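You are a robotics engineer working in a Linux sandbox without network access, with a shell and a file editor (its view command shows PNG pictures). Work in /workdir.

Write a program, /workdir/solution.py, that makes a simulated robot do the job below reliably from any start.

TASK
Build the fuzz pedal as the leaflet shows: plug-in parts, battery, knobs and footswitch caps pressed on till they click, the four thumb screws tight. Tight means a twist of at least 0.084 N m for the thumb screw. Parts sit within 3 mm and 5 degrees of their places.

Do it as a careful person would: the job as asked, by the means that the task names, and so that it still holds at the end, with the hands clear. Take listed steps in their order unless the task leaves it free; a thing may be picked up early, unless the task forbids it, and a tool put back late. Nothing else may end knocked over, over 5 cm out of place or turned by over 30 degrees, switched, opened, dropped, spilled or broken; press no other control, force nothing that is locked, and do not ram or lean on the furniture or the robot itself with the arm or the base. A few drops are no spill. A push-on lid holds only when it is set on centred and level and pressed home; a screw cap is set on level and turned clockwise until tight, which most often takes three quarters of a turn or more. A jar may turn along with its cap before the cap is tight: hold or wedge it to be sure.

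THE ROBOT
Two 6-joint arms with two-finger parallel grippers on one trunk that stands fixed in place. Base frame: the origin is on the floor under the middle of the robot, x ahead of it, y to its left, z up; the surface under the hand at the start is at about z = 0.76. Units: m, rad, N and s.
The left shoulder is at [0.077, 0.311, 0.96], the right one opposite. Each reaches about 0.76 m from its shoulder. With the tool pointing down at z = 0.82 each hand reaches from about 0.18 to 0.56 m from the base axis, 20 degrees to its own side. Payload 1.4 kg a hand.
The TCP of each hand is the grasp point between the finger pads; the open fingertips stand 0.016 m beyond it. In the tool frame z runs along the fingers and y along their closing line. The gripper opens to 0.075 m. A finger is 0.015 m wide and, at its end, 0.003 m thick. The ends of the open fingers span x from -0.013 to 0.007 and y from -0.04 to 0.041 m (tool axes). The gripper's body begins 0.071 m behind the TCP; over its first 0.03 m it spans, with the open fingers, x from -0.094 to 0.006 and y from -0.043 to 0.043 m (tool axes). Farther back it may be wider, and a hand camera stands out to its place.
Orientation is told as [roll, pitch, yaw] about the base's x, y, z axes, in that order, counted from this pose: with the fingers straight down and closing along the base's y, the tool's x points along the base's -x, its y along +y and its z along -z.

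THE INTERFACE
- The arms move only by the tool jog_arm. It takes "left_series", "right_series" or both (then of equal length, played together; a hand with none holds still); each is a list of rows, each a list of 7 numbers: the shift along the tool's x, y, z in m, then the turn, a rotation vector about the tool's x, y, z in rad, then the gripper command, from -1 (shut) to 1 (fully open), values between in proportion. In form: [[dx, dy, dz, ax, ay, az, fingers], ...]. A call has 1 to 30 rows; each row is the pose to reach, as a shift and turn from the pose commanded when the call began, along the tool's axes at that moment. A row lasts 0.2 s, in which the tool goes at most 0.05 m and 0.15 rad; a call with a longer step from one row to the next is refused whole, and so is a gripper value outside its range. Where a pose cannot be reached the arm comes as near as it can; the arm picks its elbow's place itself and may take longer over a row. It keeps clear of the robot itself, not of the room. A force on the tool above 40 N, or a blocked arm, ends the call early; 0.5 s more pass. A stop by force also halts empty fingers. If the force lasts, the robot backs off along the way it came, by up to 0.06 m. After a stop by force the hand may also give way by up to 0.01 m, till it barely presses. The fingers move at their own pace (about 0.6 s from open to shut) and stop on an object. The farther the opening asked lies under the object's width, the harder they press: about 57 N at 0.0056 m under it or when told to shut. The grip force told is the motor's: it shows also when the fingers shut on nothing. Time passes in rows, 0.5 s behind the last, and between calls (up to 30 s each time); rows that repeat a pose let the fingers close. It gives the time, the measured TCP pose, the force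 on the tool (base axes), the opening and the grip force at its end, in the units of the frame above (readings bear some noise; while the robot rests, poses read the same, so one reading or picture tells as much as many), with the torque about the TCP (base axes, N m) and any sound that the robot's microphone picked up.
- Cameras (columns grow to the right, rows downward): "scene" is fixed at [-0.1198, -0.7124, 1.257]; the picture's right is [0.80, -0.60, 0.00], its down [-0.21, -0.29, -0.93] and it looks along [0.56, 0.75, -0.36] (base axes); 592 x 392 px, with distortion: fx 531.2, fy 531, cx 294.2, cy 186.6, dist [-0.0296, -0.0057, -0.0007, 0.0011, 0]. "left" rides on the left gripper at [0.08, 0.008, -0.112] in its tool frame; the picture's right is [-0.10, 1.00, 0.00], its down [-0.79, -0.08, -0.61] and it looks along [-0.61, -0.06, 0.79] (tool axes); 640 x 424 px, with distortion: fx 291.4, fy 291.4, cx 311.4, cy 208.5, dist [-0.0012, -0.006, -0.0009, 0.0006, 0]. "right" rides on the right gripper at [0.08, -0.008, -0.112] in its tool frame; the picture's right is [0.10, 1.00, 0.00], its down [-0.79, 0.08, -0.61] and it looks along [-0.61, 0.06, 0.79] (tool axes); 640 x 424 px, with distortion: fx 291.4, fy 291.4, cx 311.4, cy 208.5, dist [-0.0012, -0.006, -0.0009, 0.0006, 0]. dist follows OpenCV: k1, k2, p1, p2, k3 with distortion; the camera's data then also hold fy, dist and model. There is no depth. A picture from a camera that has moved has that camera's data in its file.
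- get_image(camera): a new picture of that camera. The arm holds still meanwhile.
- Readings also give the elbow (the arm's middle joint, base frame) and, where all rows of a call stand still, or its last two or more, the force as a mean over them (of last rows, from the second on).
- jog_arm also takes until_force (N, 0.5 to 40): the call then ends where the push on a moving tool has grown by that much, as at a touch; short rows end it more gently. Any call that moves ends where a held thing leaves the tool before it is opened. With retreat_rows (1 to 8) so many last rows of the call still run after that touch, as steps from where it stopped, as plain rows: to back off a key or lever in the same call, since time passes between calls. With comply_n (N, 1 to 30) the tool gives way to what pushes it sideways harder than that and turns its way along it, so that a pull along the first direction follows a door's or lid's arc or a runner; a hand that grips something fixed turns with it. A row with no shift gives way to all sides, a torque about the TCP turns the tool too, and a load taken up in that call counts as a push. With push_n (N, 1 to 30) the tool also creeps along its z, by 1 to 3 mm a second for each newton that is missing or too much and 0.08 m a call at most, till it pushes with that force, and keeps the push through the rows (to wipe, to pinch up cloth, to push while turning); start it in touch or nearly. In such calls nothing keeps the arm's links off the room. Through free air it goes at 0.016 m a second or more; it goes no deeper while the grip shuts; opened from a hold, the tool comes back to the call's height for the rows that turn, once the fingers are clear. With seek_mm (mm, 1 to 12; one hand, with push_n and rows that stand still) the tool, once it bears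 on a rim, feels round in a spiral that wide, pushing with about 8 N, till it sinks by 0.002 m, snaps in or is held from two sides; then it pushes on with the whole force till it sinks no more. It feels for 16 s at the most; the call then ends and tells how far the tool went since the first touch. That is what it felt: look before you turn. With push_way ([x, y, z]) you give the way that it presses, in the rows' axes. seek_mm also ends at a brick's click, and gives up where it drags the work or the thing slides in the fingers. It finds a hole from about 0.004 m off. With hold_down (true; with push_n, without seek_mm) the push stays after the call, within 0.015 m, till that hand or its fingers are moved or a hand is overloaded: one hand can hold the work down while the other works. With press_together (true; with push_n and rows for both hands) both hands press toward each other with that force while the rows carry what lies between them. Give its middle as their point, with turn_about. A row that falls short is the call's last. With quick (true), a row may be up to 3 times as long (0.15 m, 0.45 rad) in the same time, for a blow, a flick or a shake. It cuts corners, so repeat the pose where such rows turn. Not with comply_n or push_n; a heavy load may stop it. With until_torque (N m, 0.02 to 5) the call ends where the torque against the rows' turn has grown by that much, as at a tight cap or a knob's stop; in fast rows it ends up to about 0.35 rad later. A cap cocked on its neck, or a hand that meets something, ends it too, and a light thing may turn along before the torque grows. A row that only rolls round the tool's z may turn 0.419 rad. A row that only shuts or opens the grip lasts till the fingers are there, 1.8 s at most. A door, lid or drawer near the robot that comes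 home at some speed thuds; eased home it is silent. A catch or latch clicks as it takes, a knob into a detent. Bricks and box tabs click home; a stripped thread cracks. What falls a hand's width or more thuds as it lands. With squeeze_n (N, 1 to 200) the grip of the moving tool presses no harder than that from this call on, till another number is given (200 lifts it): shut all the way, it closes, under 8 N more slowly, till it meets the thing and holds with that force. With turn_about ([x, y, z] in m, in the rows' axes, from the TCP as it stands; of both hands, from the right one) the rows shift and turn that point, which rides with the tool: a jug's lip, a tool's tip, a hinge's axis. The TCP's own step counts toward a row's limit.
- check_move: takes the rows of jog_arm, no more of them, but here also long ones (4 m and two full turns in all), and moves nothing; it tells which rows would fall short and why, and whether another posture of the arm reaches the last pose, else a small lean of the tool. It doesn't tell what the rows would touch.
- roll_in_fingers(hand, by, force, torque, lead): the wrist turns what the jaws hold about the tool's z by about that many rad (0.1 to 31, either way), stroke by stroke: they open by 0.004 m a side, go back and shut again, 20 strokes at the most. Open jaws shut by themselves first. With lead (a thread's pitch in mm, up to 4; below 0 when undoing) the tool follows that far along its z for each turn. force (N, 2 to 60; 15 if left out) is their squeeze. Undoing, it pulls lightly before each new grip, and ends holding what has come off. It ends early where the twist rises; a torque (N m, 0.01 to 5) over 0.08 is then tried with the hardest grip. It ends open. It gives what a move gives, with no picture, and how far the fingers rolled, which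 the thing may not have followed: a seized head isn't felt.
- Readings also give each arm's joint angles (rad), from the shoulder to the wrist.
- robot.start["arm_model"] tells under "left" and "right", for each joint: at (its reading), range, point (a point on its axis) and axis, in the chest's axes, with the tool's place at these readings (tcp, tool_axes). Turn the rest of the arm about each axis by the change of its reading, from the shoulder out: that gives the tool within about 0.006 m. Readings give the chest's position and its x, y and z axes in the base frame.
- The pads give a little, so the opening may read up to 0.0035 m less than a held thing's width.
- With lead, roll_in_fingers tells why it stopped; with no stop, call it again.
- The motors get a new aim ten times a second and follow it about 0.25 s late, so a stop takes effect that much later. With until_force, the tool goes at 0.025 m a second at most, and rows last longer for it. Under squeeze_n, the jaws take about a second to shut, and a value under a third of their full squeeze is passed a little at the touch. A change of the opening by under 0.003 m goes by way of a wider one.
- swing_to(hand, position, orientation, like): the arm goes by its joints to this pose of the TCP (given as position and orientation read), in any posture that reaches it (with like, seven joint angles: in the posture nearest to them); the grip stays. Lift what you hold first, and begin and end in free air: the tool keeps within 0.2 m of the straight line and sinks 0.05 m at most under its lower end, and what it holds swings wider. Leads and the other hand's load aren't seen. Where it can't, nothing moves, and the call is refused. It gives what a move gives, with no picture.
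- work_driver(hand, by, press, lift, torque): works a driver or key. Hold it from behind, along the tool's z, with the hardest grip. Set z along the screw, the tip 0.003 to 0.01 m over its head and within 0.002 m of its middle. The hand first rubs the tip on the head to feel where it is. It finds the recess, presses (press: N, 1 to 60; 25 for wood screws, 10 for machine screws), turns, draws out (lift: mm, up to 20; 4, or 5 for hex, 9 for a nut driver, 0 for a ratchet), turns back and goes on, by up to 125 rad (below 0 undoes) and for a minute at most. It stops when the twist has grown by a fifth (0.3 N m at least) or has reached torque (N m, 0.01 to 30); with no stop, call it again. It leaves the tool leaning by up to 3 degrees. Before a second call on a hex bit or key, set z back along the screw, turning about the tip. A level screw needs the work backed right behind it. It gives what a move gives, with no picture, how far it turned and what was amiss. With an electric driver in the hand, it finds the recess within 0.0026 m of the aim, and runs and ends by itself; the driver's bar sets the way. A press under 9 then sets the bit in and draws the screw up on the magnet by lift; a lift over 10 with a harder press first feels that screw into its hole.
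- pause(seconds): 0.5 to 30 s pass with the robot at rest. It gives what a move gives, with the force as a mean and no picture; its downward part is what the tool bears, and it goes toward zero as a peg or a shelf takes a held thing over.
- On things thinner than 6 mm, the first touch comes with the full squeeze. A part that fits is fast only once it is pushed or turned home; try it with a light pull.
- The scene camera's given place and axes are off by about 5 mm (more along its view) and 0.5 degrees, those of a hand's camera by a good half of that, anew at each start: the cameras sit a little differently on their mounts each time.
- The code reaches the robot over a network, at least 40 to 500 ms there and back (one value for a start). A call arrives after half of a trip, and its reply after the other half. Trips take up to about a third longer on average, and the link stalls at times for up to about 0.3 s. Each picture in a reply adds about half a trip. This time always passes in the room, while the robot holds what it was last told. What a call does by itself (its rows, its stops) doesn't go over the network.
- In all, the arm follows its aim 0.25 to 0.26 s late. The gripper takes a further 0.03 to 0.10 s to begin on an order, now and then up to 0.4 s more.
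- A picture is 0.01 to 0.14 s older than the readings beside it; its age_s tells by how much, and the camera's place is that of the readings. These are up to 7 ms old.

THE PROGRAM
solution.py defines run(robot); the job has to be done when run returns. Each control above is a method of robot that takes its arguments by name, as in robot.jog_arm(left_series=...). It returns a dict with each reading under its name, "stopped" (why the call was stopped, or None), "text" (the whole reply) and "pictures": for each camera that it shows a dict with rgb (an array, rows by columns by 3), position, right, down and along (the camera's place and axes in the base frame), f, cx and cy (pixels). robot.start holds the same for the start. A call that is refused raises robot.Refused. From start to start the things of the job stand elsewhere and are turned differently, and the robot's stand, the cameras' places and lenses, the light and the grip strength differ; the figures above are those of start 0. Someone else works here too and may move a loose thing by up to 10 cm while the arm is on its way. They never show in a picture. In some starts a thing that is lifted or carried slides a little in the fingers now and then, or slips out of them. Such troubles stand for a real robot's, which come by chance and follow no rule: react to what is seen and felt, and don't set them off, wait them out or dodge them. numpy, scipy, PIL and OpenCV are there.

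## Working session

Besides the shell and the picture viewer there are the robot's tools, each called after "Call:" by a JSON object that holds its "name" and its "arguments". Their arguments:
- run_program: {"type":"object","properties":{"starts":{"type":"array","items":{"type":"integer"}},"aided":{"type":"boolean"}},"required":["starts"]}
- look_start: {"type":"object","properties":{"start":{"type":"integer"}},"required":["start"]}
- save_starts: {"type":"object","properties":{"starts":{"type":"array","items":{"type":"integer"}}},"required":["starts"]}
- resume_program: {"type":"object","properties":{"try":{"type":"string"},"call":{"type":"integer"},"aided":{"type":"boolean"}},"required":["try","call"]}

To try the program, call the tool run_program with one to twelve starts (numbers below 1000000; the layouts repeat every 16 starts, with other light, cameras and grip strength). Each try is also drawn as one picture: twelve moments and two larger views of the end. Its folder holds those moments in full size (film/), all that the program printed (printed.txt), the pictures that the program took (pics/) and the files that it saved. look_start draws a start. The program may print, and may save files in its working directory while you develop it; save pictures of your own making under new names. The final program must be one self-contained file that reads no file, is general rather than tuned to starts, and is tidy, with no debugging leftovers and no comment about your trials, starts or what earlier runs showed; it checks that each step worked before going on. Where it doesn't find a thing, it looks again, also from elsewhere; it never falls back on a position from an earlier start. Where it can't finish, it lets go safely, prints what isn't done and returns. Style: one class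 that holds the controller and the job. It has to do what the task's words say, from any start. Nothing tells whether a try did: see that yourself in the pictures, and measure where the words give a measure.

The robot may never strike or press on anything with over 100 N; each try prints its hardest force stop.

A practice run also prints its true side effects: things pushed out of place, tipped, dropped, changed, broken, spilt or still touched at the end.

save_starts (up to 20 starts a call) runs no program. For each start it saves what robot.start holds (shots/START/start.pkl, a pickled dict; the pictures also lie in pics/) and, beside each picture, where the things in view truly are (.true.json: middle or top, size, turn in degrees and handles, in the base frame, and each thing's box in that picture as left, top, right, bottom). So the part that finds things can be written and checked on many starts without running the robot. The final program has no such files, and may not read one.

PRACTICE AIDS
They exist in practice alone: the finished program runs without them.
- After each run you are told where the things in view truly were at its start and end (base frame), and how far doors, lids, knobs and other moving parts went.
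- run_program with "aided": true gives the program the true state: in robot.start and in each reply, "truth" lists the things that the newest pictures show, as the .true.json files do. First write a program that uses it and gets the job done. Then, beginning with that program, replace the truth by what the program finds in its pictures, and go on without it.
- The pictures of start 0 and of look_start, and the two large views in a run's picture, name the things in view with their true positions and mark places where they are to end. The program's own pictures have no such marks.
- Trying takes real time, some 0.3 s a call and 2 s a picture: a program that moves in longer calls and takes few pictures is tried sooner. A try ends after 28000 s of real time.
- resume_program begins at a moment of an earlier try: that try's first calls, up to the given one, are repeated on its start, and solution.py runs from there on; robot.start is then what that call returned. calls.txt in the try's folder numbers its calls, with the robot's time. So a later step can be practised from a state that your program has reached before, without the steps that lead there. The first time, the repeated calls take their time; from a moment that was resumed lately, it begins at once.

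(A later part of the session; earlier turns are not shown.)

View /workdir/v/a.png

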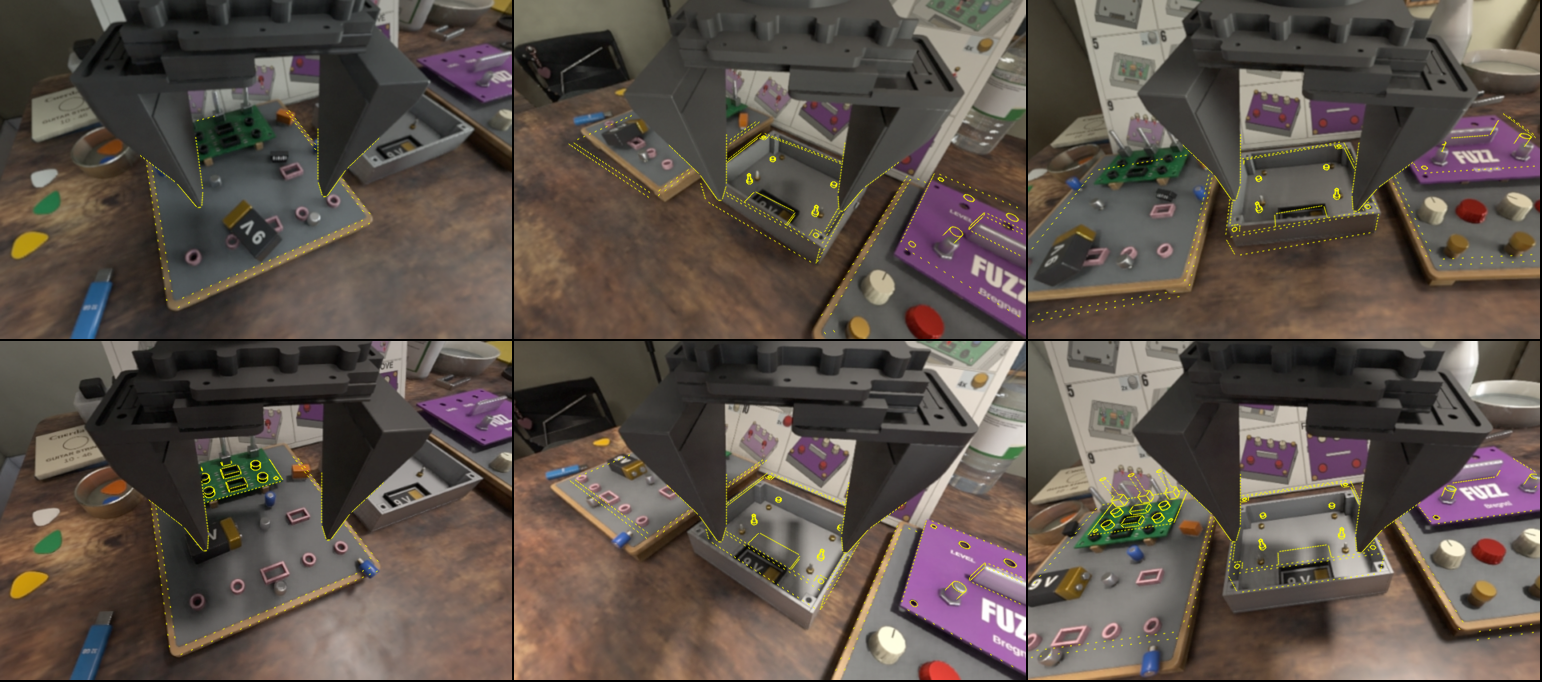

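```bash
cd /workdir; cat > dev/m1.py <<'E'
# collect per-view measurements with loose slack
from runner import *
import x1,t3
prog.JOINT_SLACK=0.005
out={}
for S in range(8):
    rec=[]
    r=Replay(f'/workdir/runs/008_start{S}'); b=PedalBuilder(r)
    ab=b.absorb
    def spy(thing,other,relative,information,pull=np.zeros(6)):
        h=other.hand; v=other
        rec.append(dict(n=r.n,side=h.side,thing=thing.name,rel=relative,info=information,pull=pull,joints=h.joints.copy(),ways=h.ways.copy(),cmd=joints_for(h.arm,h.command)))
        ab(thing,other,relative,information,pull)
    b.absorb=spy
    try: x1.experiment(b)
    except Done as e: print(e)
    out[S]=dict(rec=rec,arms={h.side:h.arm for h in b.hands},est={h.side:b.estimate[h.slot].copy() for h in b.hands},mount={h.side:h.camera.local for h in b.hands},mount0={h.side:h.mount for h in b.hands},things={t.name:t.pose for t in b.things if t.name in LANDMARKS})
pickle.dump(out,open('/workdir/v/m1.pkl','wb'))
E
time python3 dev/m1.py | grep -v '^ *\[' | grep -i -E 'false|true'| tr '\n' ' '
cat > dev/m2.py <<'E'
from runner import *
D=pickle.load(open('/workdir/v/m1.pkl','rb'))
from scipy.linalg import block_diag
units=[]
for S,d in D.items():
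  for side in('left','right'):
    rec=[x for x in d['rec'] if x['side']==side and x['thing'] in LANDMARKS and (x['thing']!='enclosure' or side=='left')]
    arm=d['arms'][side]; e=d['est'][side]; ns=sorted({x['n'] for x in rec}); names=sorted({x['thing'] for x in rec})
    F={}; ys=[]
    def add(k,M): F.setdefault(k,[]).append(M)
    for x in rec:
        q=x['joints']+e[:6]; g=gravity_loads(arm,q); q=q+g*JOINT_SAG; tool=tool_pose(arm,q); cam=tool@d['mount'][side]; T=d['things'][x['thing']]; p=T[:3,3]
        w,V=np.linalg.eigh((x['info']+x['info'].T)/2); k=w>1e-6*0+10; L=(V[:,k]*np.sqrt(w[k])).T
        miss=step_between(inverse(cam)@T,x['rel']); y=L@miss+(V[:,k]/np.sqrt(w[k])).T@x['pull']; ys.append(y)
        A=L@carried(axes=cam[:3,:3]).T; J=-A@arm_jacobian(arm,q,p)
        add('off',J); add('sag',J*g); add('mount',-A@carried(p-cam[:3,3],tool[:3,:3])); add('things',np.hstack([A*(n==x['thing']) for n in names]))
        add('slack',np.hstack([J*(n==x['n']) for n in ns])); add('back',J*x['ways']); add('gain',J*(q-[0,.8,.8,1.4,0,0])); add('torq',J*(x['cmd']-x['joints']))
        add('camn',np.hstack([-A@carried(p-cam[:3,3],cam[:3,:3])*(n==x['n']) for n in ns]))
        pts=arm_points(arm,q); add('link',np.array([-A[:,:3]@unit(pts[i+1]-pts[i]) for i in range(3)]).T)
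        P,X=arm_axes(arm,q); pl=about_z(q[0])
        add('skew',np.array([-A@carried(p-P[i])[:,3:]@ax for i,ax in((0,pl[:,0]),(1,unit(pts[1]-pts[0])),(2,unit(pts[2]-pts[1])),(3,unit(pts[3]-pts[2])),(4,np.cross(X[4],X[5])))]).T)
        add('scale',np.array([(A[:,:3]@(p-cam[:3,3]))*(n==x['thing']) for n in LANDMARKS]).T)
        add('lens',np.array([A[:,:3]@cam[:3,2]*((p-cam[:3,3])@cam[:3,2])]).T)
    units.append(Record(S=S,side=side,F={k:np.vstack(v) for k,v in F.items()},y=np.concatenate(ys),ns=ns))
base=dict(off=0.04,sag=JOINT_SAG_DOUBT,mount=np.repeat([0.004,0.006],3),things=0.05,slack=np.full(6,0.002))
def nll(sd,shared=(),noise=1.0,ret=False):
    tot=0; H=0; g=0
    for u in units:
        C=np.eye(len(u.y))*noise**2
        for k,s in sd.items():
            M=u.F[k]; M=M*np.resize(s,M.shape[1]); C=C+M@M.T
        Ci=np.linalg.inv(C); tot+=u.y@Ci@u.y/2+np.linalg.slogdet(C)[1]/2
        if shared:
            M=np.hstack([u.F[k] for k in shared]); H=H+M.T@Ci@M; g=g+M.T@Ci@u.y
    if shared:
        H=H+np.eye(len(H))*1e-3; x=np.linalg.solve(H,g); tot-=g@x/2
        if ret: return tot,x,np.sqrt(np.diag(np.linalg.inv(H)))
    return tot
if __name__=='__main__':
    print(sum(len(u.y) for u in units))
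    for noise in(1,1.5,2,3): print(noise,[round(nll({**base,'slack':s},noise=noise)) for s in(0.001,0.002,0.003,0.005)])
    for k in('back','torq','gain','sag','link','skew','scale','lens'):
        t,x,s=nll(base,(k,),1.5,True); print(k,round(t),x*1000,s*1000,[round(nll({**base,k:v},noise=1.5)) for v in (0.001,0.003,0.01)])
E
python3 dev/m2.py
```

```text
board False True enclosure True panel True True board False board True True enclosure True panel True True board False True enclosure True panel True True board False board True True enclosure True panel True True board True True enclosure True panel True True board True True enclosure True panel True True board True True enclosure True panel True True board True True enclosure True panel True True 1819
1 [3314, 3162, 3202, 3342]
1.5 [3225, 3161, 3223, 3380]
2 [3341, 3313, 3379, 3534]
3 [3647, 3653, 3717, 3859]
back 3065 [-2.8  -1.44 -0.66 -0.41 -0.25 -0.82] [0.22 0.3  0.44 0.33 0.35 0.31] [3130, 3155, 3252]
torq 3128 [-266.32  -66.28  -73.92  -69.96  -87.87   -4.71] [40.08 15.62 18.39 20.05 41.82 19.17] [3161, 3161, 3161]
gain 3121 [-15.09  -9.73   1.03  -2.85 -51.52  -3.03] [ 1.82  3.02  2.48  3.38 32.2   0.8 ] [3161, 3162, 3171]
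sag 3156 [ 0.   -0.77  4.87  0.22 72.74 39.96] [31622.78     0.37     2.11     3.53    49.8    175.81] [3161, 3172, 3196]
link 3118 [-5.21 -1.01 -1.83] [0.75 0.64 1.67] [3155, 3145, 3165]
skew 3138 [ 10.   -11.16   3.1   -0.81  32.22] [3.65 2.33 2.99 9.9  6.87] [3161, 3161, 3168]
scale 3083 [ -8.58  -9.44  -1.34 -14.44 -12.23] [2.12 1.96 3.27 1.99 1.93] [3147, 3126, 3120]
lens 3161 [0.08] [2.07] [3161, 3161, 3164]
real	0m51.138s
user	0m50.806s
sys	0m0.293s
```

```bash
cd /workdir; cat > dev/m3.py <<'E'
from m2 import *
def rep(sd,sh,noise=1.2):
    t,x,s=nll(sd,sh,noise,True); i=0; print(round(t))
    for k in sh:
        n=units[0].F[k].shape[1]; print('  ',k,x[i:i+n]*1000,s[i:i+n]*1000); i+=n
rep(base,('back','scale'));rep(base,('back','scale','link'));rep(base,('back','scale','link','gain','sag','skew'));rep(base,('back','scale','torq'))
sh=('back','scale')
sd={**base,'back':np.full(6,0.0005),'camn':np.repeat([0.0001,0.0003],3),'link':np.full(3,0.0005),'gain':np.full(6,0.001),'skew':np.full(5,0.001),'lens':np.full(1,0.001),'off':np.full(6,0.04)}
cur=nll(sd,sh,1.2)
for it in range(3):
  for k in('slack','back','camn','link','gain','skew','sag','lens'):
    for j in range(len(sd[k])):
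        for f in(0.5,2):
            t={**sd,k:sd[k].copy()}; t[k][j]*=f; v=nll(t,sh,1.2)
            if v<cur-0.3: cur,sd=v,t; break
print(cur); 
for k,v in sd.items(): print(k,np.array(v)*1000)
print([round(nll(sd,sh,n)) for n in(0.8,1,1.2,1.5)])
rep(sd,sh+('link','sag'))
E
time python3 dev/m3.py
```

```text
2928
   back [-2.55 -1.45 -0.36 -0.31 -0.2  -0.69] [0.22 0.29 0.43 0.31 0.32 0.29]
   scale [ -6.31  -5.11   0.23 -12.49  -7.94] [1.96 1.87 2.91 1.86 1.85]
2924
   back [-2.6  -1.34 -0.51 -0.34 -0.26 -0.71] [0.22 0.29 0.43 0.31 0.33 0.29]
   scale [-12.62 -11.67  -6.36 -18.78 -14.46] [7.26 7.28 7.54 7.24 7.28]
   link [ 1.18  3.08 -1.39] [2.07 1.97 1.85]
2902
   back [-2.38 -1.14 -0.83 -0.56 -0.3  -0.63] [0.27 0.3  0.47 0.33 0.34 0.34]
   scale [ -9.37  -9.34  -1.93 -15.44 -12.16] [7.43 7.44 7.71 7.41 7.44]
   link [-1.61  1.18 -4.28] [2.36 2.4  2.24]
   gain [-0.42 -7.98 16.51 13.76 42.09 -0.27] [ 2.62  8.12  5.71  7.15 43.14  1.22]
   sag [  0.     2.8   -2.89   0.62  80.01 124.3 ] [31622.78     1.11     2.4      8.84    67.14   264.41]
   skew [ 0.93 -2.79  2.6  -3.39  5.95] [3.64 2.52 2.85 9.88 9.85]
2925
   back [-2.44 -1.8  -0.48 -0.48 -0.06 -0.72] [0.25 0.45 0.47 0.34 0.4  0.3 ]
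   scale [ -6.25  -5.32   0.28 -12.46  -8.18] [1.97 1.88 2.91 1.87 1.86]
   torq [-46.98  23.58   9.78  22.78 -39.18   0.49] [44.2  24.22 24.5  25.32 48.09 18.04]
2798.077580414974
off [40. 40. 40. 40. 40. 40.]
sag [0.01 0.17 1.2  2.5  4.   0.01]
mount [4. 4. 4. 6. 6. 6.]
things 50.0
slack [1.   0.5  0.25 0.5  1.   0.25]
back [0.12 0.12 0.25 0.25 0.25 0.25]
camn [0.1 0.2 0.8 0.3 0.3 0.3]
link [2.  0.5 0.5]
gain [1.  1.  8.  1.  1.  0.5]
skew [1. 1. 1. 1. 1.]
lens [1.]
[2903, 2794, 2798, 2882]
2783
   back [-2.5  -0.95 -0.49 -0.18 -0.24 -0.54] [0.14 0.15 0.21 0.19 0.23 0.22]
   scale [-10.71 -12.68  -5.69 -16.76 -15.35] [7.26 7.28 7.46 7.24 7.28]
   link [-0.03  4.08 -6.79] [2.11 2.   2.04]
   sag [  0.     0.51   0.38 -14.92  25.73 205.11] [31622.78     0.35     1.99     4.19    34.16   118.5 ]
real	0m5.749s
user	0m5.409s
sys	0m0.336s
```

```bash
cd /workdir; python3 - <<'E'
def sub(p,*pairs):
    p='/workdir/src/'+p+'.py'; s=open(p).read()
    for a,b in zip(pairs[::2],pairs[1::2]):
        assert s.count(a)==1,(s.count(a),a); s=s.replace(a,b)
    open(p,'w').write(s)
open('/workdir/dev/ed.py','w').write('''def sub(p,*pairs):
    p=p if '/' in p else '/workdir/src/'+p+'.py'; s=open(p).read()
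    for a,b in zip(pairs[::2],pairs[1::2]):
        assert s.count(a)==1,(s.count(a),a); s=s.replace(a,b)
    open(p,'w').write(s)
def cut(p,start,end,new):
    p=p if '/' in p else '/workdir/src/'+p+'.py'; s=open(p).read()
    assert s.count(start)==1,(s.count(start),start); i=s.index(start); j=s.index(end,i+1) if end else len(s)
    open(p,'w').write(s[:i]+new+s[j:])
''')
sub('c_const','JOINT_SLACK = 0.0018','JOINT_SLACK = np.array([1.1, 0.7, 0.7, 0.8, 1.1, 0.8]) * 1e-3\nJOINT_PLAY = np.array([2.5, 1.1, 0.5, 0.3, 0.4, 0.6]) * 1e-3','[0.01, 0.7, 1.2, 2.5, 4, 0.01]','[0.01, 0.6, 1.8, 5, 4, 0.01]')
sub('d_belief','*[JOINT_SLACK] * 6','*JOINT_SLACK',
'''        joints = joints_for(hand.arm, read)
        moved''','''        hand.read = read
        joints = np.clip(hand.trail, *joints_for(hand.arm, read) + np.outer([-1, 1], JOINT_PLAY))
        moved''','        hand.joints = joints\n','        hand.joints = hand.trail = joints\n',
'joints=joints_for(arm, tool), opening=WIDEST, lead=np.outer([-1, 1], JOINT_FRICTION),','joints=joints_for(arm, tool), trail=joints_for(arm, tool), opening=WIDEST,\n                      lead=np.outer([-1, 1], JOINT_FRICTION + JOINT_PLAY),',
'''held=None, adrift=False,
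                      ways=np.zeros(6))''','held=None, adrift=False)',
'(0.2 * pixel / thing.shape.reach) ** 2','((0.2 * pixel / thing.shape.reach) ** 2 + 0.004 ** 2)',
'doubt(0.01, 2, 0.05, 0.01)','doubt(0.01, 3, 0.08, 0.01)')
sub('f_move','''        reply = self.jog(hand, commands + commands[-1:], opening, **options)
        hand.ways = np.where(ways, ways, hand.ways)
''','''        hand.trail = np.where(ways, here - run, hand.joints)
        reply = self.jog(hand, commands + commands[-1:], opening, **options)
''','hand.command = tool_pose(hand.arm, hand.joints)\n','hand.command = hand.read\n','read = tool_pose(hand.arm, hand.joints)','read = hand.read')
sub('c_const','JOINT_FRICTION = np.array([5, 16, 10, 9, 6, 6])','JOINT_FRICTION = np.array([3.8, 15, 9.5, 7, 5, 6.5])')
sub('c_kit','block(0, 0, 104.6, 94.4, -26, 0) + rect(0, 0, 99.8, 89.6, 0) + rect(0, 0, 104.6, 94.4, -0.7)','block(0, 0, 105.6, 95.3, -26, 0) + rect(0, 0, 100.8, 90.5, 0) + rect(0, 0, 105.6, 95.3, -0.7)')
E
cat > dev/t4.py <<'E'
from runner import *
ims=[]
for S in sys.argv[1:]:
    r=Replay(f'/workdir/runs/008_start{S}'); b=PedalBuilder(r)
    fits=[]; m=prog.match
    def spy(*a):
        f=m(*a); fits.append(f); return f
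    prog.match=spy
    next(bootstrap(b)); prog.match=m
    print([(round(f.support*100),f.count,round(f.merit)) for f in fits[1:11]])
    f=max(fits[1:11],key=lambda f:f.merit); v=b.views[-1]
    ims+=[overlay(b,v,[],scale=4,box='auto',extra=[(b.shapes['board'],f.pose)],pad=30)]
    ims+=[cv2.cvtColor((tint(v,'green')*255).astype(np.uint8)[::-1,::-1],cv2.COLOR_GRAY2BGR)]
tile(ims,2)
E
python3 dev/t4.py 0 2
```

```text
board False True
[(14, 495, -28), (17, 454, -15), (17, 476, -14), (39, 507, 95), (14, 495, -28), (39, 508, 95), (39, 508, 95), (39, 507, 95), (14, 480, -28), (17, 457, -14)]
board False True
[(18, 481, -9), (19, 476, -5), (18, 485, -11), (19, 479, -6), (17, 486, -16), (36, 506, 80), (36, 506, 80), (18, 476, -8), (36, 506, 80), (36, 506, 80)]
```

View /workdir/v/a.png

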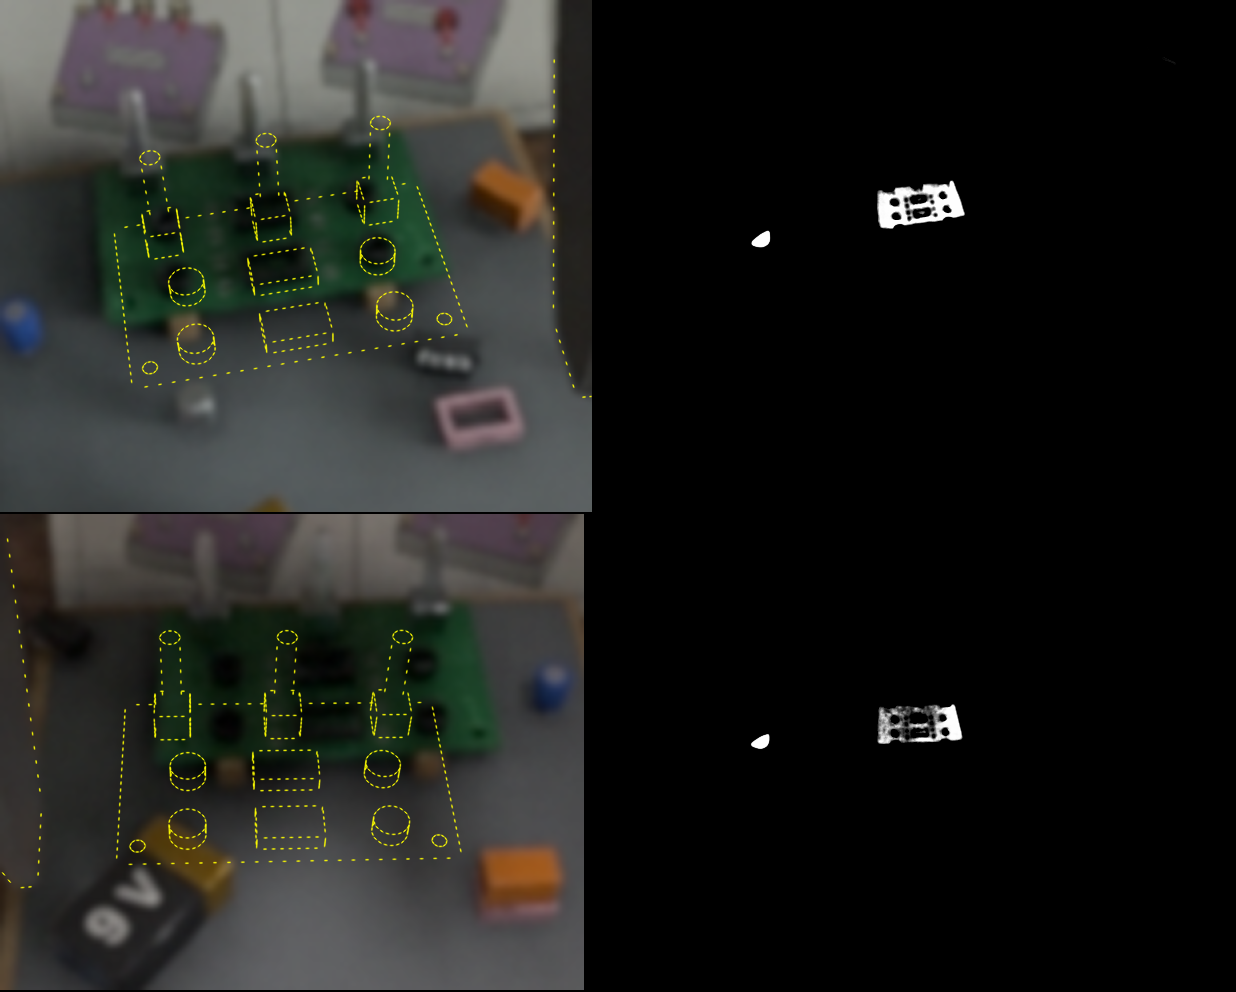

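```bash
cd /workdir; python3 - <<'E'
import sys; sys.path.insert(0,'dev')
from runner import *
ims=[]
for S in range(8):
    C=[c for c in read_calls(f'runs/008_start{S}') if c[0]=='get_image']
    for i in (1,11):
        p=list(unpack(C[i][2])['pictures'].values())[0]; rgb=cv2.GaussianBlur(p['rgb'].astype(np.float32),(0,0),0.6)
        d,a=np.gradient(np.sqrt(rgb+15),axis=(0,1)); tr=(a*a+d*d).sum(2)
        print(S,i,rgb.mean((0,1)),np.percentile(tr,[10,25,50,75,90,97])*100)
        ims.append(p['rgb'][::-1,::-1,::-1][130:400,130:510].copy())
tile(ims,4)
E
```

```text
0 1 [58.56 52.92 47.89] [  0.2    0.49   1.74   8.58  57.1  263.44]
0 11 [77.81 61.68 51.37] [  0.18   0.5    2.09  11.08  73.19 288.52]
1 1 [69.75 61.3  54.97] [  0.18   0.47   1.82   9.5   69.63 301.78]
1 11 [79.09 66.44 60.79] [  0.19   0.53   2.38  13.33 109.73 409.32]
2 1 [49.99 40.65 35.87] [  0.21   0.47   1.51   6.27  35.92 156.35]
2 11 [59.83 45.22 37.29] [  0.19   0.46   1.69   9.56  78.01 302.89]
3 1 [68.76 57.49 50.88] [  0.19   0.48   1.92  10.79  94.95 461.3 ]
3 11 [99.8  79.38 69.23] [  0.2    0.59   2.85  16.87 141.14 495.1 ]
4 1 [75.32 63.93 55.17] [  0.22   0.61   2.38  10.08  64.06 296.21]
4 11 [88.6  67.25 55.57] [  0.22   0.6    2.47  12.9  111.65 502.02]
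5 1 [69.73 61.08 56.32] [  0.19   0.48   1.86  10.13  92.01 497.9 ]
5 11 [97.87 78.05 69.79] [  0.2    0.57   2.57  14.53 132.4  508.22]
6 1 [67.56 56.49 48.87] [  0.19   0.48   1.78   8.68  65.53 324.16]
6 11 [91.32 69.17 59.26] [  0.19   0.54   2.43  14.49 112.78 463.5 ]
7 1 [82.66 69.28 64.15] [  0.19   0.52   2.08  10.83  87.73 466.09]
7 11 [92.66 74.67 68.78] [  0.18   0.54   2.58  15.53 139.55 575.78]
```

View /workdir/v/a.png

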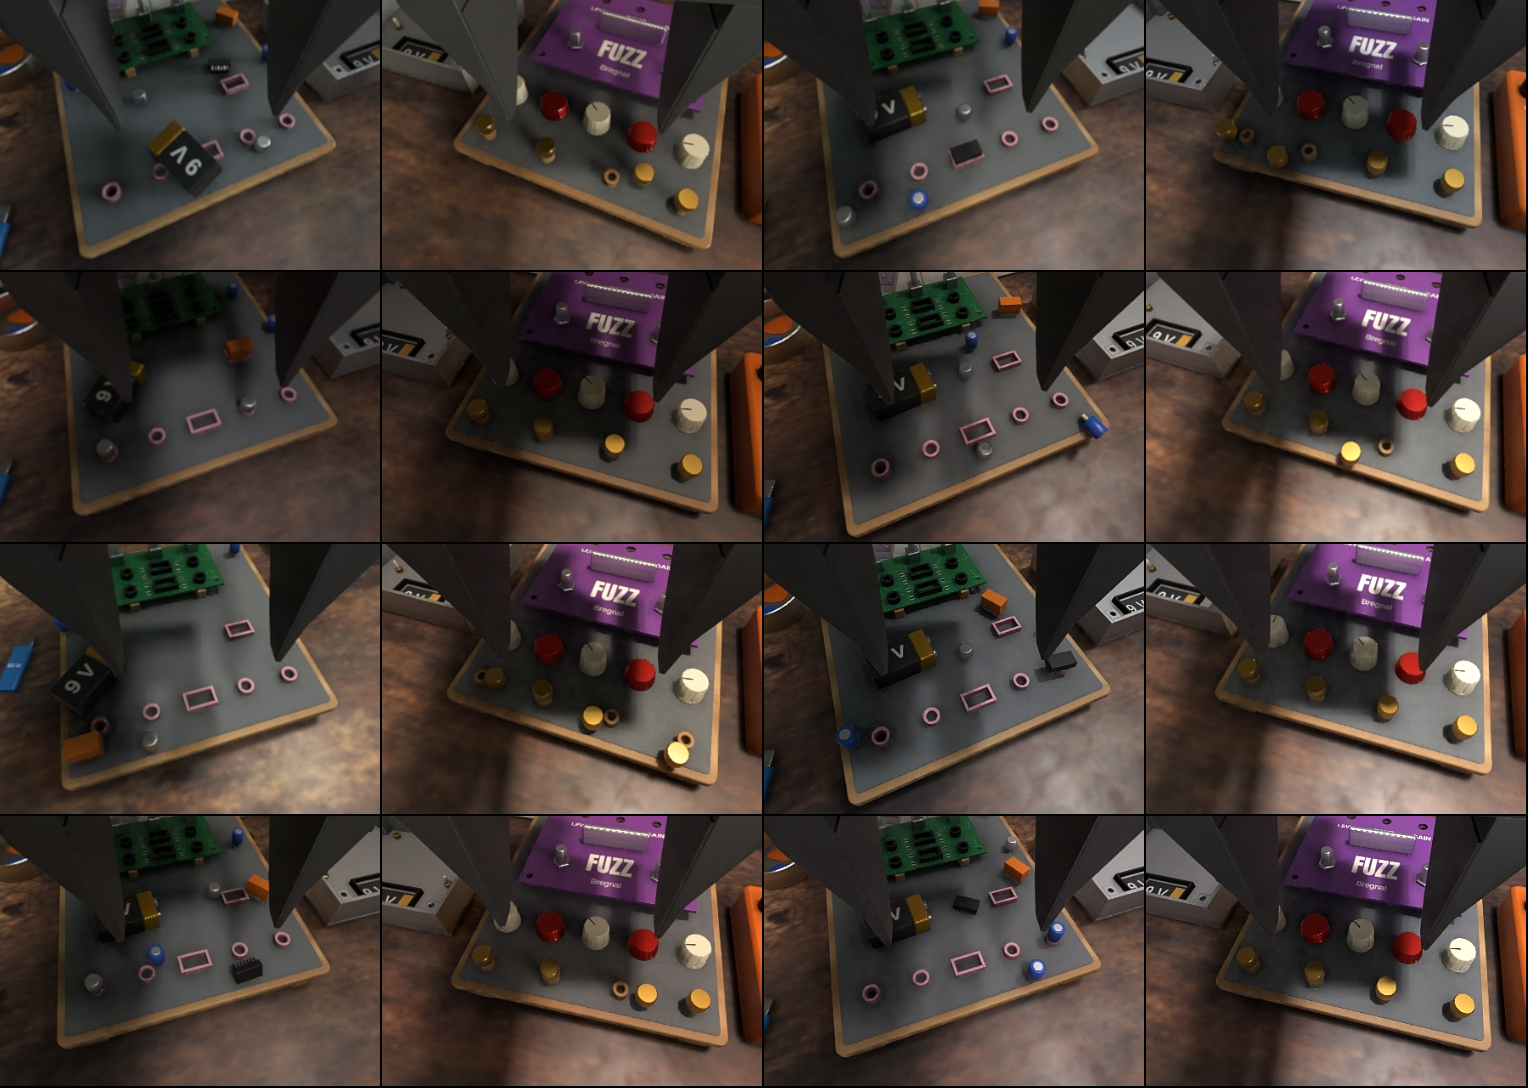

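```bash
cd /workdir; cat > dev/t5.py <<'E'
from runner import *
import x1,t3
prog.VIEWS_KEPT=30
ls=prog.least_support; prog.least_support=lambda t: ls(t)-0.08
def field(rgb,off,c,k):
    down,across=np.gradient(np.sqrt(rgb+off),axis=(0,1))
    T=np.dstack([(across**2-down**2).sum(2),2*(across*down).sum(2)]); tr=(across**2+down**2).sum(2)
    n=tr if not k else (tr*(1-k)+k*cv2.dilate(tr,np.ones((3,3))))
    return cv2.GaussianBlur(T/(n[...,None]+c),(0,0),0.7)
V=[(15,.06,0),(8,.025,0),(8,.012,0),(8,.025,0.5),(8,.012,0.5),(8,.012,1),(8,.005,1)]
res={}
rng=np.random.default_rng(0)
for S in (0,2,3,7):
    b=t3.replay(f'/workdir/runs/008_start{S}')
    for v in b.views[::2]:
      for iv,var in enumerate(V):
        v.fields={0:field(v.rgb,*var)}
        for t in b.known(*LANDMARKS):
            f=v.fits.get(id(t))
            if f and f.count>100:
                m=seen_marks(v,t.shape,t.pose,b.blockers(v,t,t.pose[:3,3]))
                if len(m.index)<50: continue
                near=rng.normal(size=(100,6))*[4e-4,4e-4,4e-4,0,0,3e-3]; far=rng.normal(size=(1500,6))*[6e-3,6e-3,2e-3,0,0,0.05]; far=far[np.abs(far[:,:2]).min(1)>0.003]
                res.setdefault((t.name,iv),[]).append((edge_agreement(m,t.pose[:3,3],near,0).mean(1).max(),edge_agreement(m,t.pose[:3,3],far,0).mean(1).max()))
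for (n,iv),r in sorted(res.items()):
    r=np.array(r); print(n,V[iv],len(r),np.percentile(r[:,0],[5,50])*100,np.percentile(r[:,1],[50,95])*100,round((r[:,0].mean()-r[:,1].mean())/(r[:,0].std()+r[:,1].std()),2))
E
python3 dev/t5.py | grep -E '\(' 
```

```text
board (15, 0.06, 0) 18 [37.47 54.96] [26.55 43.92] 1.31
board (8, 0.025, 0) 18 [44.35 60.08] [33.13 52.72] 1.25
board (8, 0.012, 0) 18 [45.89 61.98] [35.81 55.12] 1.12
board (8, 0.025, 0.5) 18 [32.99 43.97] [20.9  35.31] 1.55
board (8, 0.012, 0.5) 18 [33.83 45.22] [23.65 35.43] 1.51
board (8, 0.012, 1) 18 [29.2  38.17] [18.1  28.87] 1.65
board (8, 0.005, 1) 18 [29.57 38.76] [18.14 27.35] 1.8
enclosure (15, 0.06, 0) 4 [61.01 64.07] [42.91 47.76] 3.65
enclosure (8, 0.025, 0) 4 [65.56 66.97] [46.03 46.65] 11.6
enclosure (8, 0.012, 0) 4 [67.39 68.04] [46.24 50.03] 6.72
enclosure (8, 0.025, 0.5) 4 [47.39 47.58] [30.29 32.43] 8.24
enclosure (8, 0.012, 0.5) 4 [47.63 48.17] [29.46 32.11] 6.25
enclosure (8, 0.012, 1) 4 [41.09 41.65] [26.3  27.45] 5.07
enclosure (8, 0.005, 1) 4 [41.05 41.87] [23.26 27.7 ] 4.74
panel (15, 0.06, 0) 12 [55.6  61.27] [35.61 44.03] 2.32
panel (8, 0.025, 0) 12 [59.99 65.78] [37.68 46.08] 3.08
panel (8, 0.012, 0) 12 [62.52 67.26] [39.6  47.23] 3.1
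panel (8, 0.025, 0.5) 12 [41.   46.71] [24.83 29.21] 3.36
panel (8, 0.012, 0.5) 12 [41.75 47.04] [24.98 28.97] 3.86
panel (8, 0.012, 1) 12 [36.01 40.22] [20.78 23.29] 4.29
panel (8, 0.005, 1) 12 [36.92 40.8 ] [21.91 25.46] 4.21
panel tray (15, 0.06, 0) 6 [74.5  79.67] [59.81 65.41] 2.8
panel tray (8, 0.025, 0) 6 [80.26 84.88] [66.37 70.78] 2.88
panel tray (8, 0.012, 0) 6 [83.11 86.9 ] [69.56 72.46] 3.34
panel tray (8, 0.025, 0.5) 6 [62.72 65.57] [46.02 48.65] 5.34
panel tray (8, 0.012, 0.5) 6 [63.72 66.78] [46.8  51.82] 3.71
panel tray (8, 0.012, 1) 6 [56.32 59.33] [41.6  43.43] 5.83
panel tray (8, 0.005, 1) 6 [56.72 59.7 ] [43.45 46.31] 3.23
parts tray (15, 0.06, 0) 7 [69.48 74.1 ] [55.14 59.8 ] 2.29
parts tray (8, 0.025, 0) 7 [76.8  81.65] [63.34 66.  ] 2.6
parts tray (8, 0.012, 0) 7 [78.26 84.93] [67.77 70.78] 2.32
parts tray (8, 0.025, 0.5) 7 [55.55 64.61] [43.76 44.88] 2.83
parts tray (8, 0.012, 0.5) 7 [57.13 65.97] [42.22 47.17] 2.94
parts tray (8, 0.012, 1) 7 [49.31 57.53] [36.63 41.11] 2.54
parts tray (8, 0.005, 1) 7 [50.   58.04] [36.62 39.55] 3.14
```

```bash
cd /workdir; python3 - <<'E'
import sys; sys.path.insert(0,'dev')
from ed import *
sub('b_sight','''    down, across = np.gradient(np.sqrt(rgb + 15), axis=(0, 1))
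    tensor = np.dstack([(across ** 2 - down ** 2).sum(2), 2 * (across * down).sum(2), (across ** 2 + down ** 2).sum(2)])
    field = cv2.GaussianBlur(tensor[..., :2] / (tensor[..., 2:] + 0.06), (0, 0), 0.7)
''','''    down, across = np.gradient(np.sqrt(rgb + 8), axis=(0, 1))
    strongest = cv2.dilate((across ** 2 + down ** 2).sum(2), np.ones((3, 3)))[..., None]
    field = np.dstack([(across ** 2 - down ** 2).sum(2), 2 * (across * down).sum(2)]) / (strongest + 0.01)
    field = cv2.GaussianBlur(1.5 * field, (0, 0), 0.7)
''','[:, None] + 15)','[:, None] + 8)','(here > 0.35)','(here > 0.22)','here / (here + 1.0)','here / (here + 0.7)')
sub('/workdir/dev/x1.py',"""        b.travel(h,b.viewpoint(h,np.array([0.57,-0.02,0.77]),(40""","""        else: print('right sees',b.measure(b.views[-1],b.T['enclosure']))
        b.travel(h,b.viewpoint(h,np.array([0.57,-0.02,0.77]),(40""","    for h in b.hands: print(h.lead*1000)\n","")
sub('/workdir/dev/t3.py',"(round(f.support*100),round(getattr(f,'surprise',0),1))","f'{f.support*100:.0f}/{getattr(f,\"surprise\",0):.1f}'","    for l in b.log: print(l)","    for n in LANDMARKS: print(n,*[l[n] for l in b.log if n in l])")
E
python3 dev/t3.py 0 2 3
```

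```text
board True True
enclosure True
panel True True
right sees True
board [619.08 186.   795.  ] yaw 0.5 tilt 0.7
panel [ 594.14 -210.51  797.75] yaw -2.4 tilt 0.2
enclosure [566.68 -13.23 757.18] yaw 0.5 tilt 0.2
parts tray [565.38 185.49 782.57] yaw 0.2 tilt 0.2
panel tray [ 552.06 -208.86  782.1 ] yaw -2.4 tilt 0.2
board 51/3.1 62/4.1 47/2.0 48/2.4 49/2.6 58/1.2 56/1.5 65/2.1
panel 64/2.5 66/2.4 64/3.2 60/4.9 56/3.0 62/3.2 73/1.1 64/3.2 59/3.3
enclosure 66/3.5 57/3.1
parts tray 82/1.4 78/3.5 92/2.2 98/1.3 82/2.2 80/0.7 84/1.2 79/2.3 77/2.9 80/2.1
panel tray 90/2.0 90/2.1 94/1.9 94/2.3 87/1.9 81/2.0 84/0.9 98/1.6 106/1.2
board True True
enclosure True
panel True True
right sees True
board [626.32 155.83 796.83] yaw -2.1 tilt 0.3
panel [ 598.61 -241.31  798.73] yaw -3.0 tilt 0.1
enclosure [565.2  -40.96 758.81] yaw -2.4 tilt 0.2
parts tray [572.2  157.89 784.64] yaw -2.2 tilt 0.3
panel tray [ 556.37 -239.43  783.37] yaw -2.7 tilt 0.3
board 47/1.5 58/1.4 49/3.1 49/2.2 43/1.8 58/2.8 58/1.5 63/1.8 69/2.8 24/3.8
panel 59/3.2 61/3.4 63/5.8 55/4.0 48/3.6 43/2.1 69/3.4 60/4.3 56/2.5
enclosure 61/3.2 52/5.4
parts tray 96/2.5 91/4.0 96/2.3 92/1.3 86/1.7 88/1.1 92/1.8 85/1.0 86/2.4 70/3.1
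panel tray 90/1.2 85/2.8 89/2.1 90/0.9 84/1.8 80/1.4 77/1.9 91/0.2 98/1.4
board True True
enclosure True
panel True True
right sees True
board [615.58 164.6  793.09] yaw -1.8 tilt 0.5
panel [ 590.82 -231.56  796.09] yaw -2.0 tilt 0.7
enclosure [554.98 -32.42 755.49] yaw -1.8 tilt 0.3
parts tray [556.66 166.56 781.35] yaw -1.7 tilt 0.1
panel tray [ 541.84 -230.9   780.87] yaw -1.5 tilt 0.3
board 66/2.0 69/3.8 59/1.3 57/1.1 50/2.4 64/1.1 66/1.6 68/1.7 59/4.0
panel 42/2.5 64/3.5 49/4.5 21/4.4 28/5.0 53/3.8 72/1.2 60/5.3 56/3.9
enclosure 62/3.7 65/3.6
parts tray 88/3.7 94/1.7 64/2.8 80/1.9 85/2.1 71/1.7 74/1.2 81/1.8 56/2.2 79/3.4
panel tray 97/3.8 77/3.9 74/4.2 94/3.0 39/5.1 74/3.1 58/2.7 90/2.2 99/2.8
```

```bash
cd /workdir; cat > dev/t6.py <<'E'
from runner import *
import x1,t3
ims=[]
def hook(b,v):
    h=v.hand
    if h is b.right:
        print(len(b.log),b.log[-1],b.estimate[h.slot]*1000,(b.estimate[h.slot]*0+np.sqrt(np.diag(b.covariance)[h.slot]))[:6]*1000,step_between(h.mount,h.camera.local)*1000)
        if len(b.log) in(12,13,14,15,16,17): ims.append(overlay(b,v,scale=1.25,box=(100,30,520,330)))
b=t3.replay(f'/workdir/runs/008_start3',hook=hook); tile(ims,3)
E
python3 dev/t6.py | tail -18 | cut -c1-330
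```

```text
enclosure True
11 {} [-0.  -0.  -0.   0.   0.   0.  -0.  -0.   0.   0.   0.  -0.   0.   1.3  2.7  3.5  3.5  0. ] [30. 20. 20. 45. 40. 45.] [-2.16  2.92 -0.54 -2.17  0.27  1.83]
panel True True
12 {'panel': '42/2.5', 'panel tray': '97/3.8'} [  -2.86   -2.84   -3.53   64.32  -37.44 -104.65   -0.      0.04    0.04   -0.02   -0.33   -0.08    0.      1.3     2.54    3.65    3.6    -0.  ] [29.08 11.65 15.62  7.32  5.68 26.92] [-2.34  2.77 -0.51 -2.5   0.75  0.78]
13 {'panel': '64/3.5', 'panel tray': '77/3.9'} [ -2.84  -8.57   7.75  60.37 -35.34 -53.59  -0.14   0.35   0.53   0.1   -0.87   0.08   0.     1.04   2.8    3.79   3.8   -0.  ] [29.08 11.19 15.    7.12  4.46 13.77] [-2.43  2.86 -0.39 -2.19  0.15  1.28]
14 {'panel': '49/4.5', 'panel tray': '74/4.2'} [ -2.35  -7.14  -0.69  63.88 -25.66 -14.07   0.79   0.21   0.15   0.11  -1.01  -0.23   0.     1.37   2.71   4.55   3.66   0.  ] [29.07  9.29 10.67  6.2   3.23  5.23] [-2.34  2.72 -0.48 -2.74  0.51  0.46]
15 {'panel': '21/4.4', 'panel tray': '94/3.0'} [ -1.93  -9.78   1.62  64.81 -24.1  -10.02   1.35   0.26   0.27   0.28  -1.02   0.13   0.     1.43   2.97   5.53   3.78   0.  ] [29.07  9.2  10.58  6.14  3.09  4.67] [-2.38  2.55 -0.47 -3.32  0.69 -0.52]
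16 {'panel': '28/5.0', 'panel tray': '39/5.1'} [ -1.91  -9.66   1.55  64.97 -24.83 -11.18   0.71   0.18   0.12   0.25  -0.97   0.     0.     1.43   2.96   5.49   3.77   0.  ] [29.07  9.19 10.58  6.13  3.05  4.63] [-2.35  2.72 -0.44 -2.61  0.39  0.47]
17 {'panel': '53/3.8', 'panel tray': '74/3.1'} [ -2.92  -3.58   2.31  66.7  -21.49  -6.89  -0.5    0.83   0.52   0.28  -0.84   0.58   0.     0.82   2.89   6.08   3.74   0.  ] [29.07  8.69  9.6   5.58  2.78  3.76] [-2.34  2.67 -0.45 -2.85  0.59  0.41]
18 {'panel': '72/1.2', 'panel tray': '58/2.7'} [ -3.13  -2.67   1.51  67.31 -21.39  -6.82   0.02   0.85   0.43   0.22  -0.86  -0.02   0.     0.77   2.83   6.05   3.8    0.  ] [29.07  8.59  9.43  5.52  2.67  3.7 ] [-2.37  2.64 -0.48 -3.    0.96  0.16]
19 {'panel': '60/5.3', 'panel tray': '90/2.2'} [ -2.56  -3.75  -0.47  69.27 -20.92  -3.76  -1.44   0.23   0.41   0.64  -0.69   0.24   0.     0.9    3.12   8.77   3.69   0.  ] [29.06  8.32  9.21  5.44  2.47  3.2 ] [-2.36  2.54 -0.52 -3.32  1.17 -0.41]
right sees True
20 {'board': '59/4.0', 'panel': '56/3.9', 'enclosure': '65/3.6', 'parts tray': '79/3.4', 'panel tray': '99/2.8'} [-38.75   1.26  -2.46  69.87 -16.12  -1.68  -1.34   0.36   0.28   0.4   -0.07   0.22   0.     1.07   2.98   9.53   3.66   0.  ] [2.02 8.17 9.16 5.24 2.06 2.63] [-2.38  2.53 -0.52 -3.36  1.3  -0.52]
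board [615.58 164.6  793.09] yaw -1.8 tilt 0.5
panel [ 590.82 -231.56  796.09] yaw -2.0 tilt 0.7
enclosure [554.98 -32.42 755.49] yaw -1.8 tilt 0.3
parts tray [556.66 166.56 781.35] yaw -1.7 tilt 0.1
panel tray [ 541.84 -230.9   780.87] yaw -1.5 tilt 0.3
```

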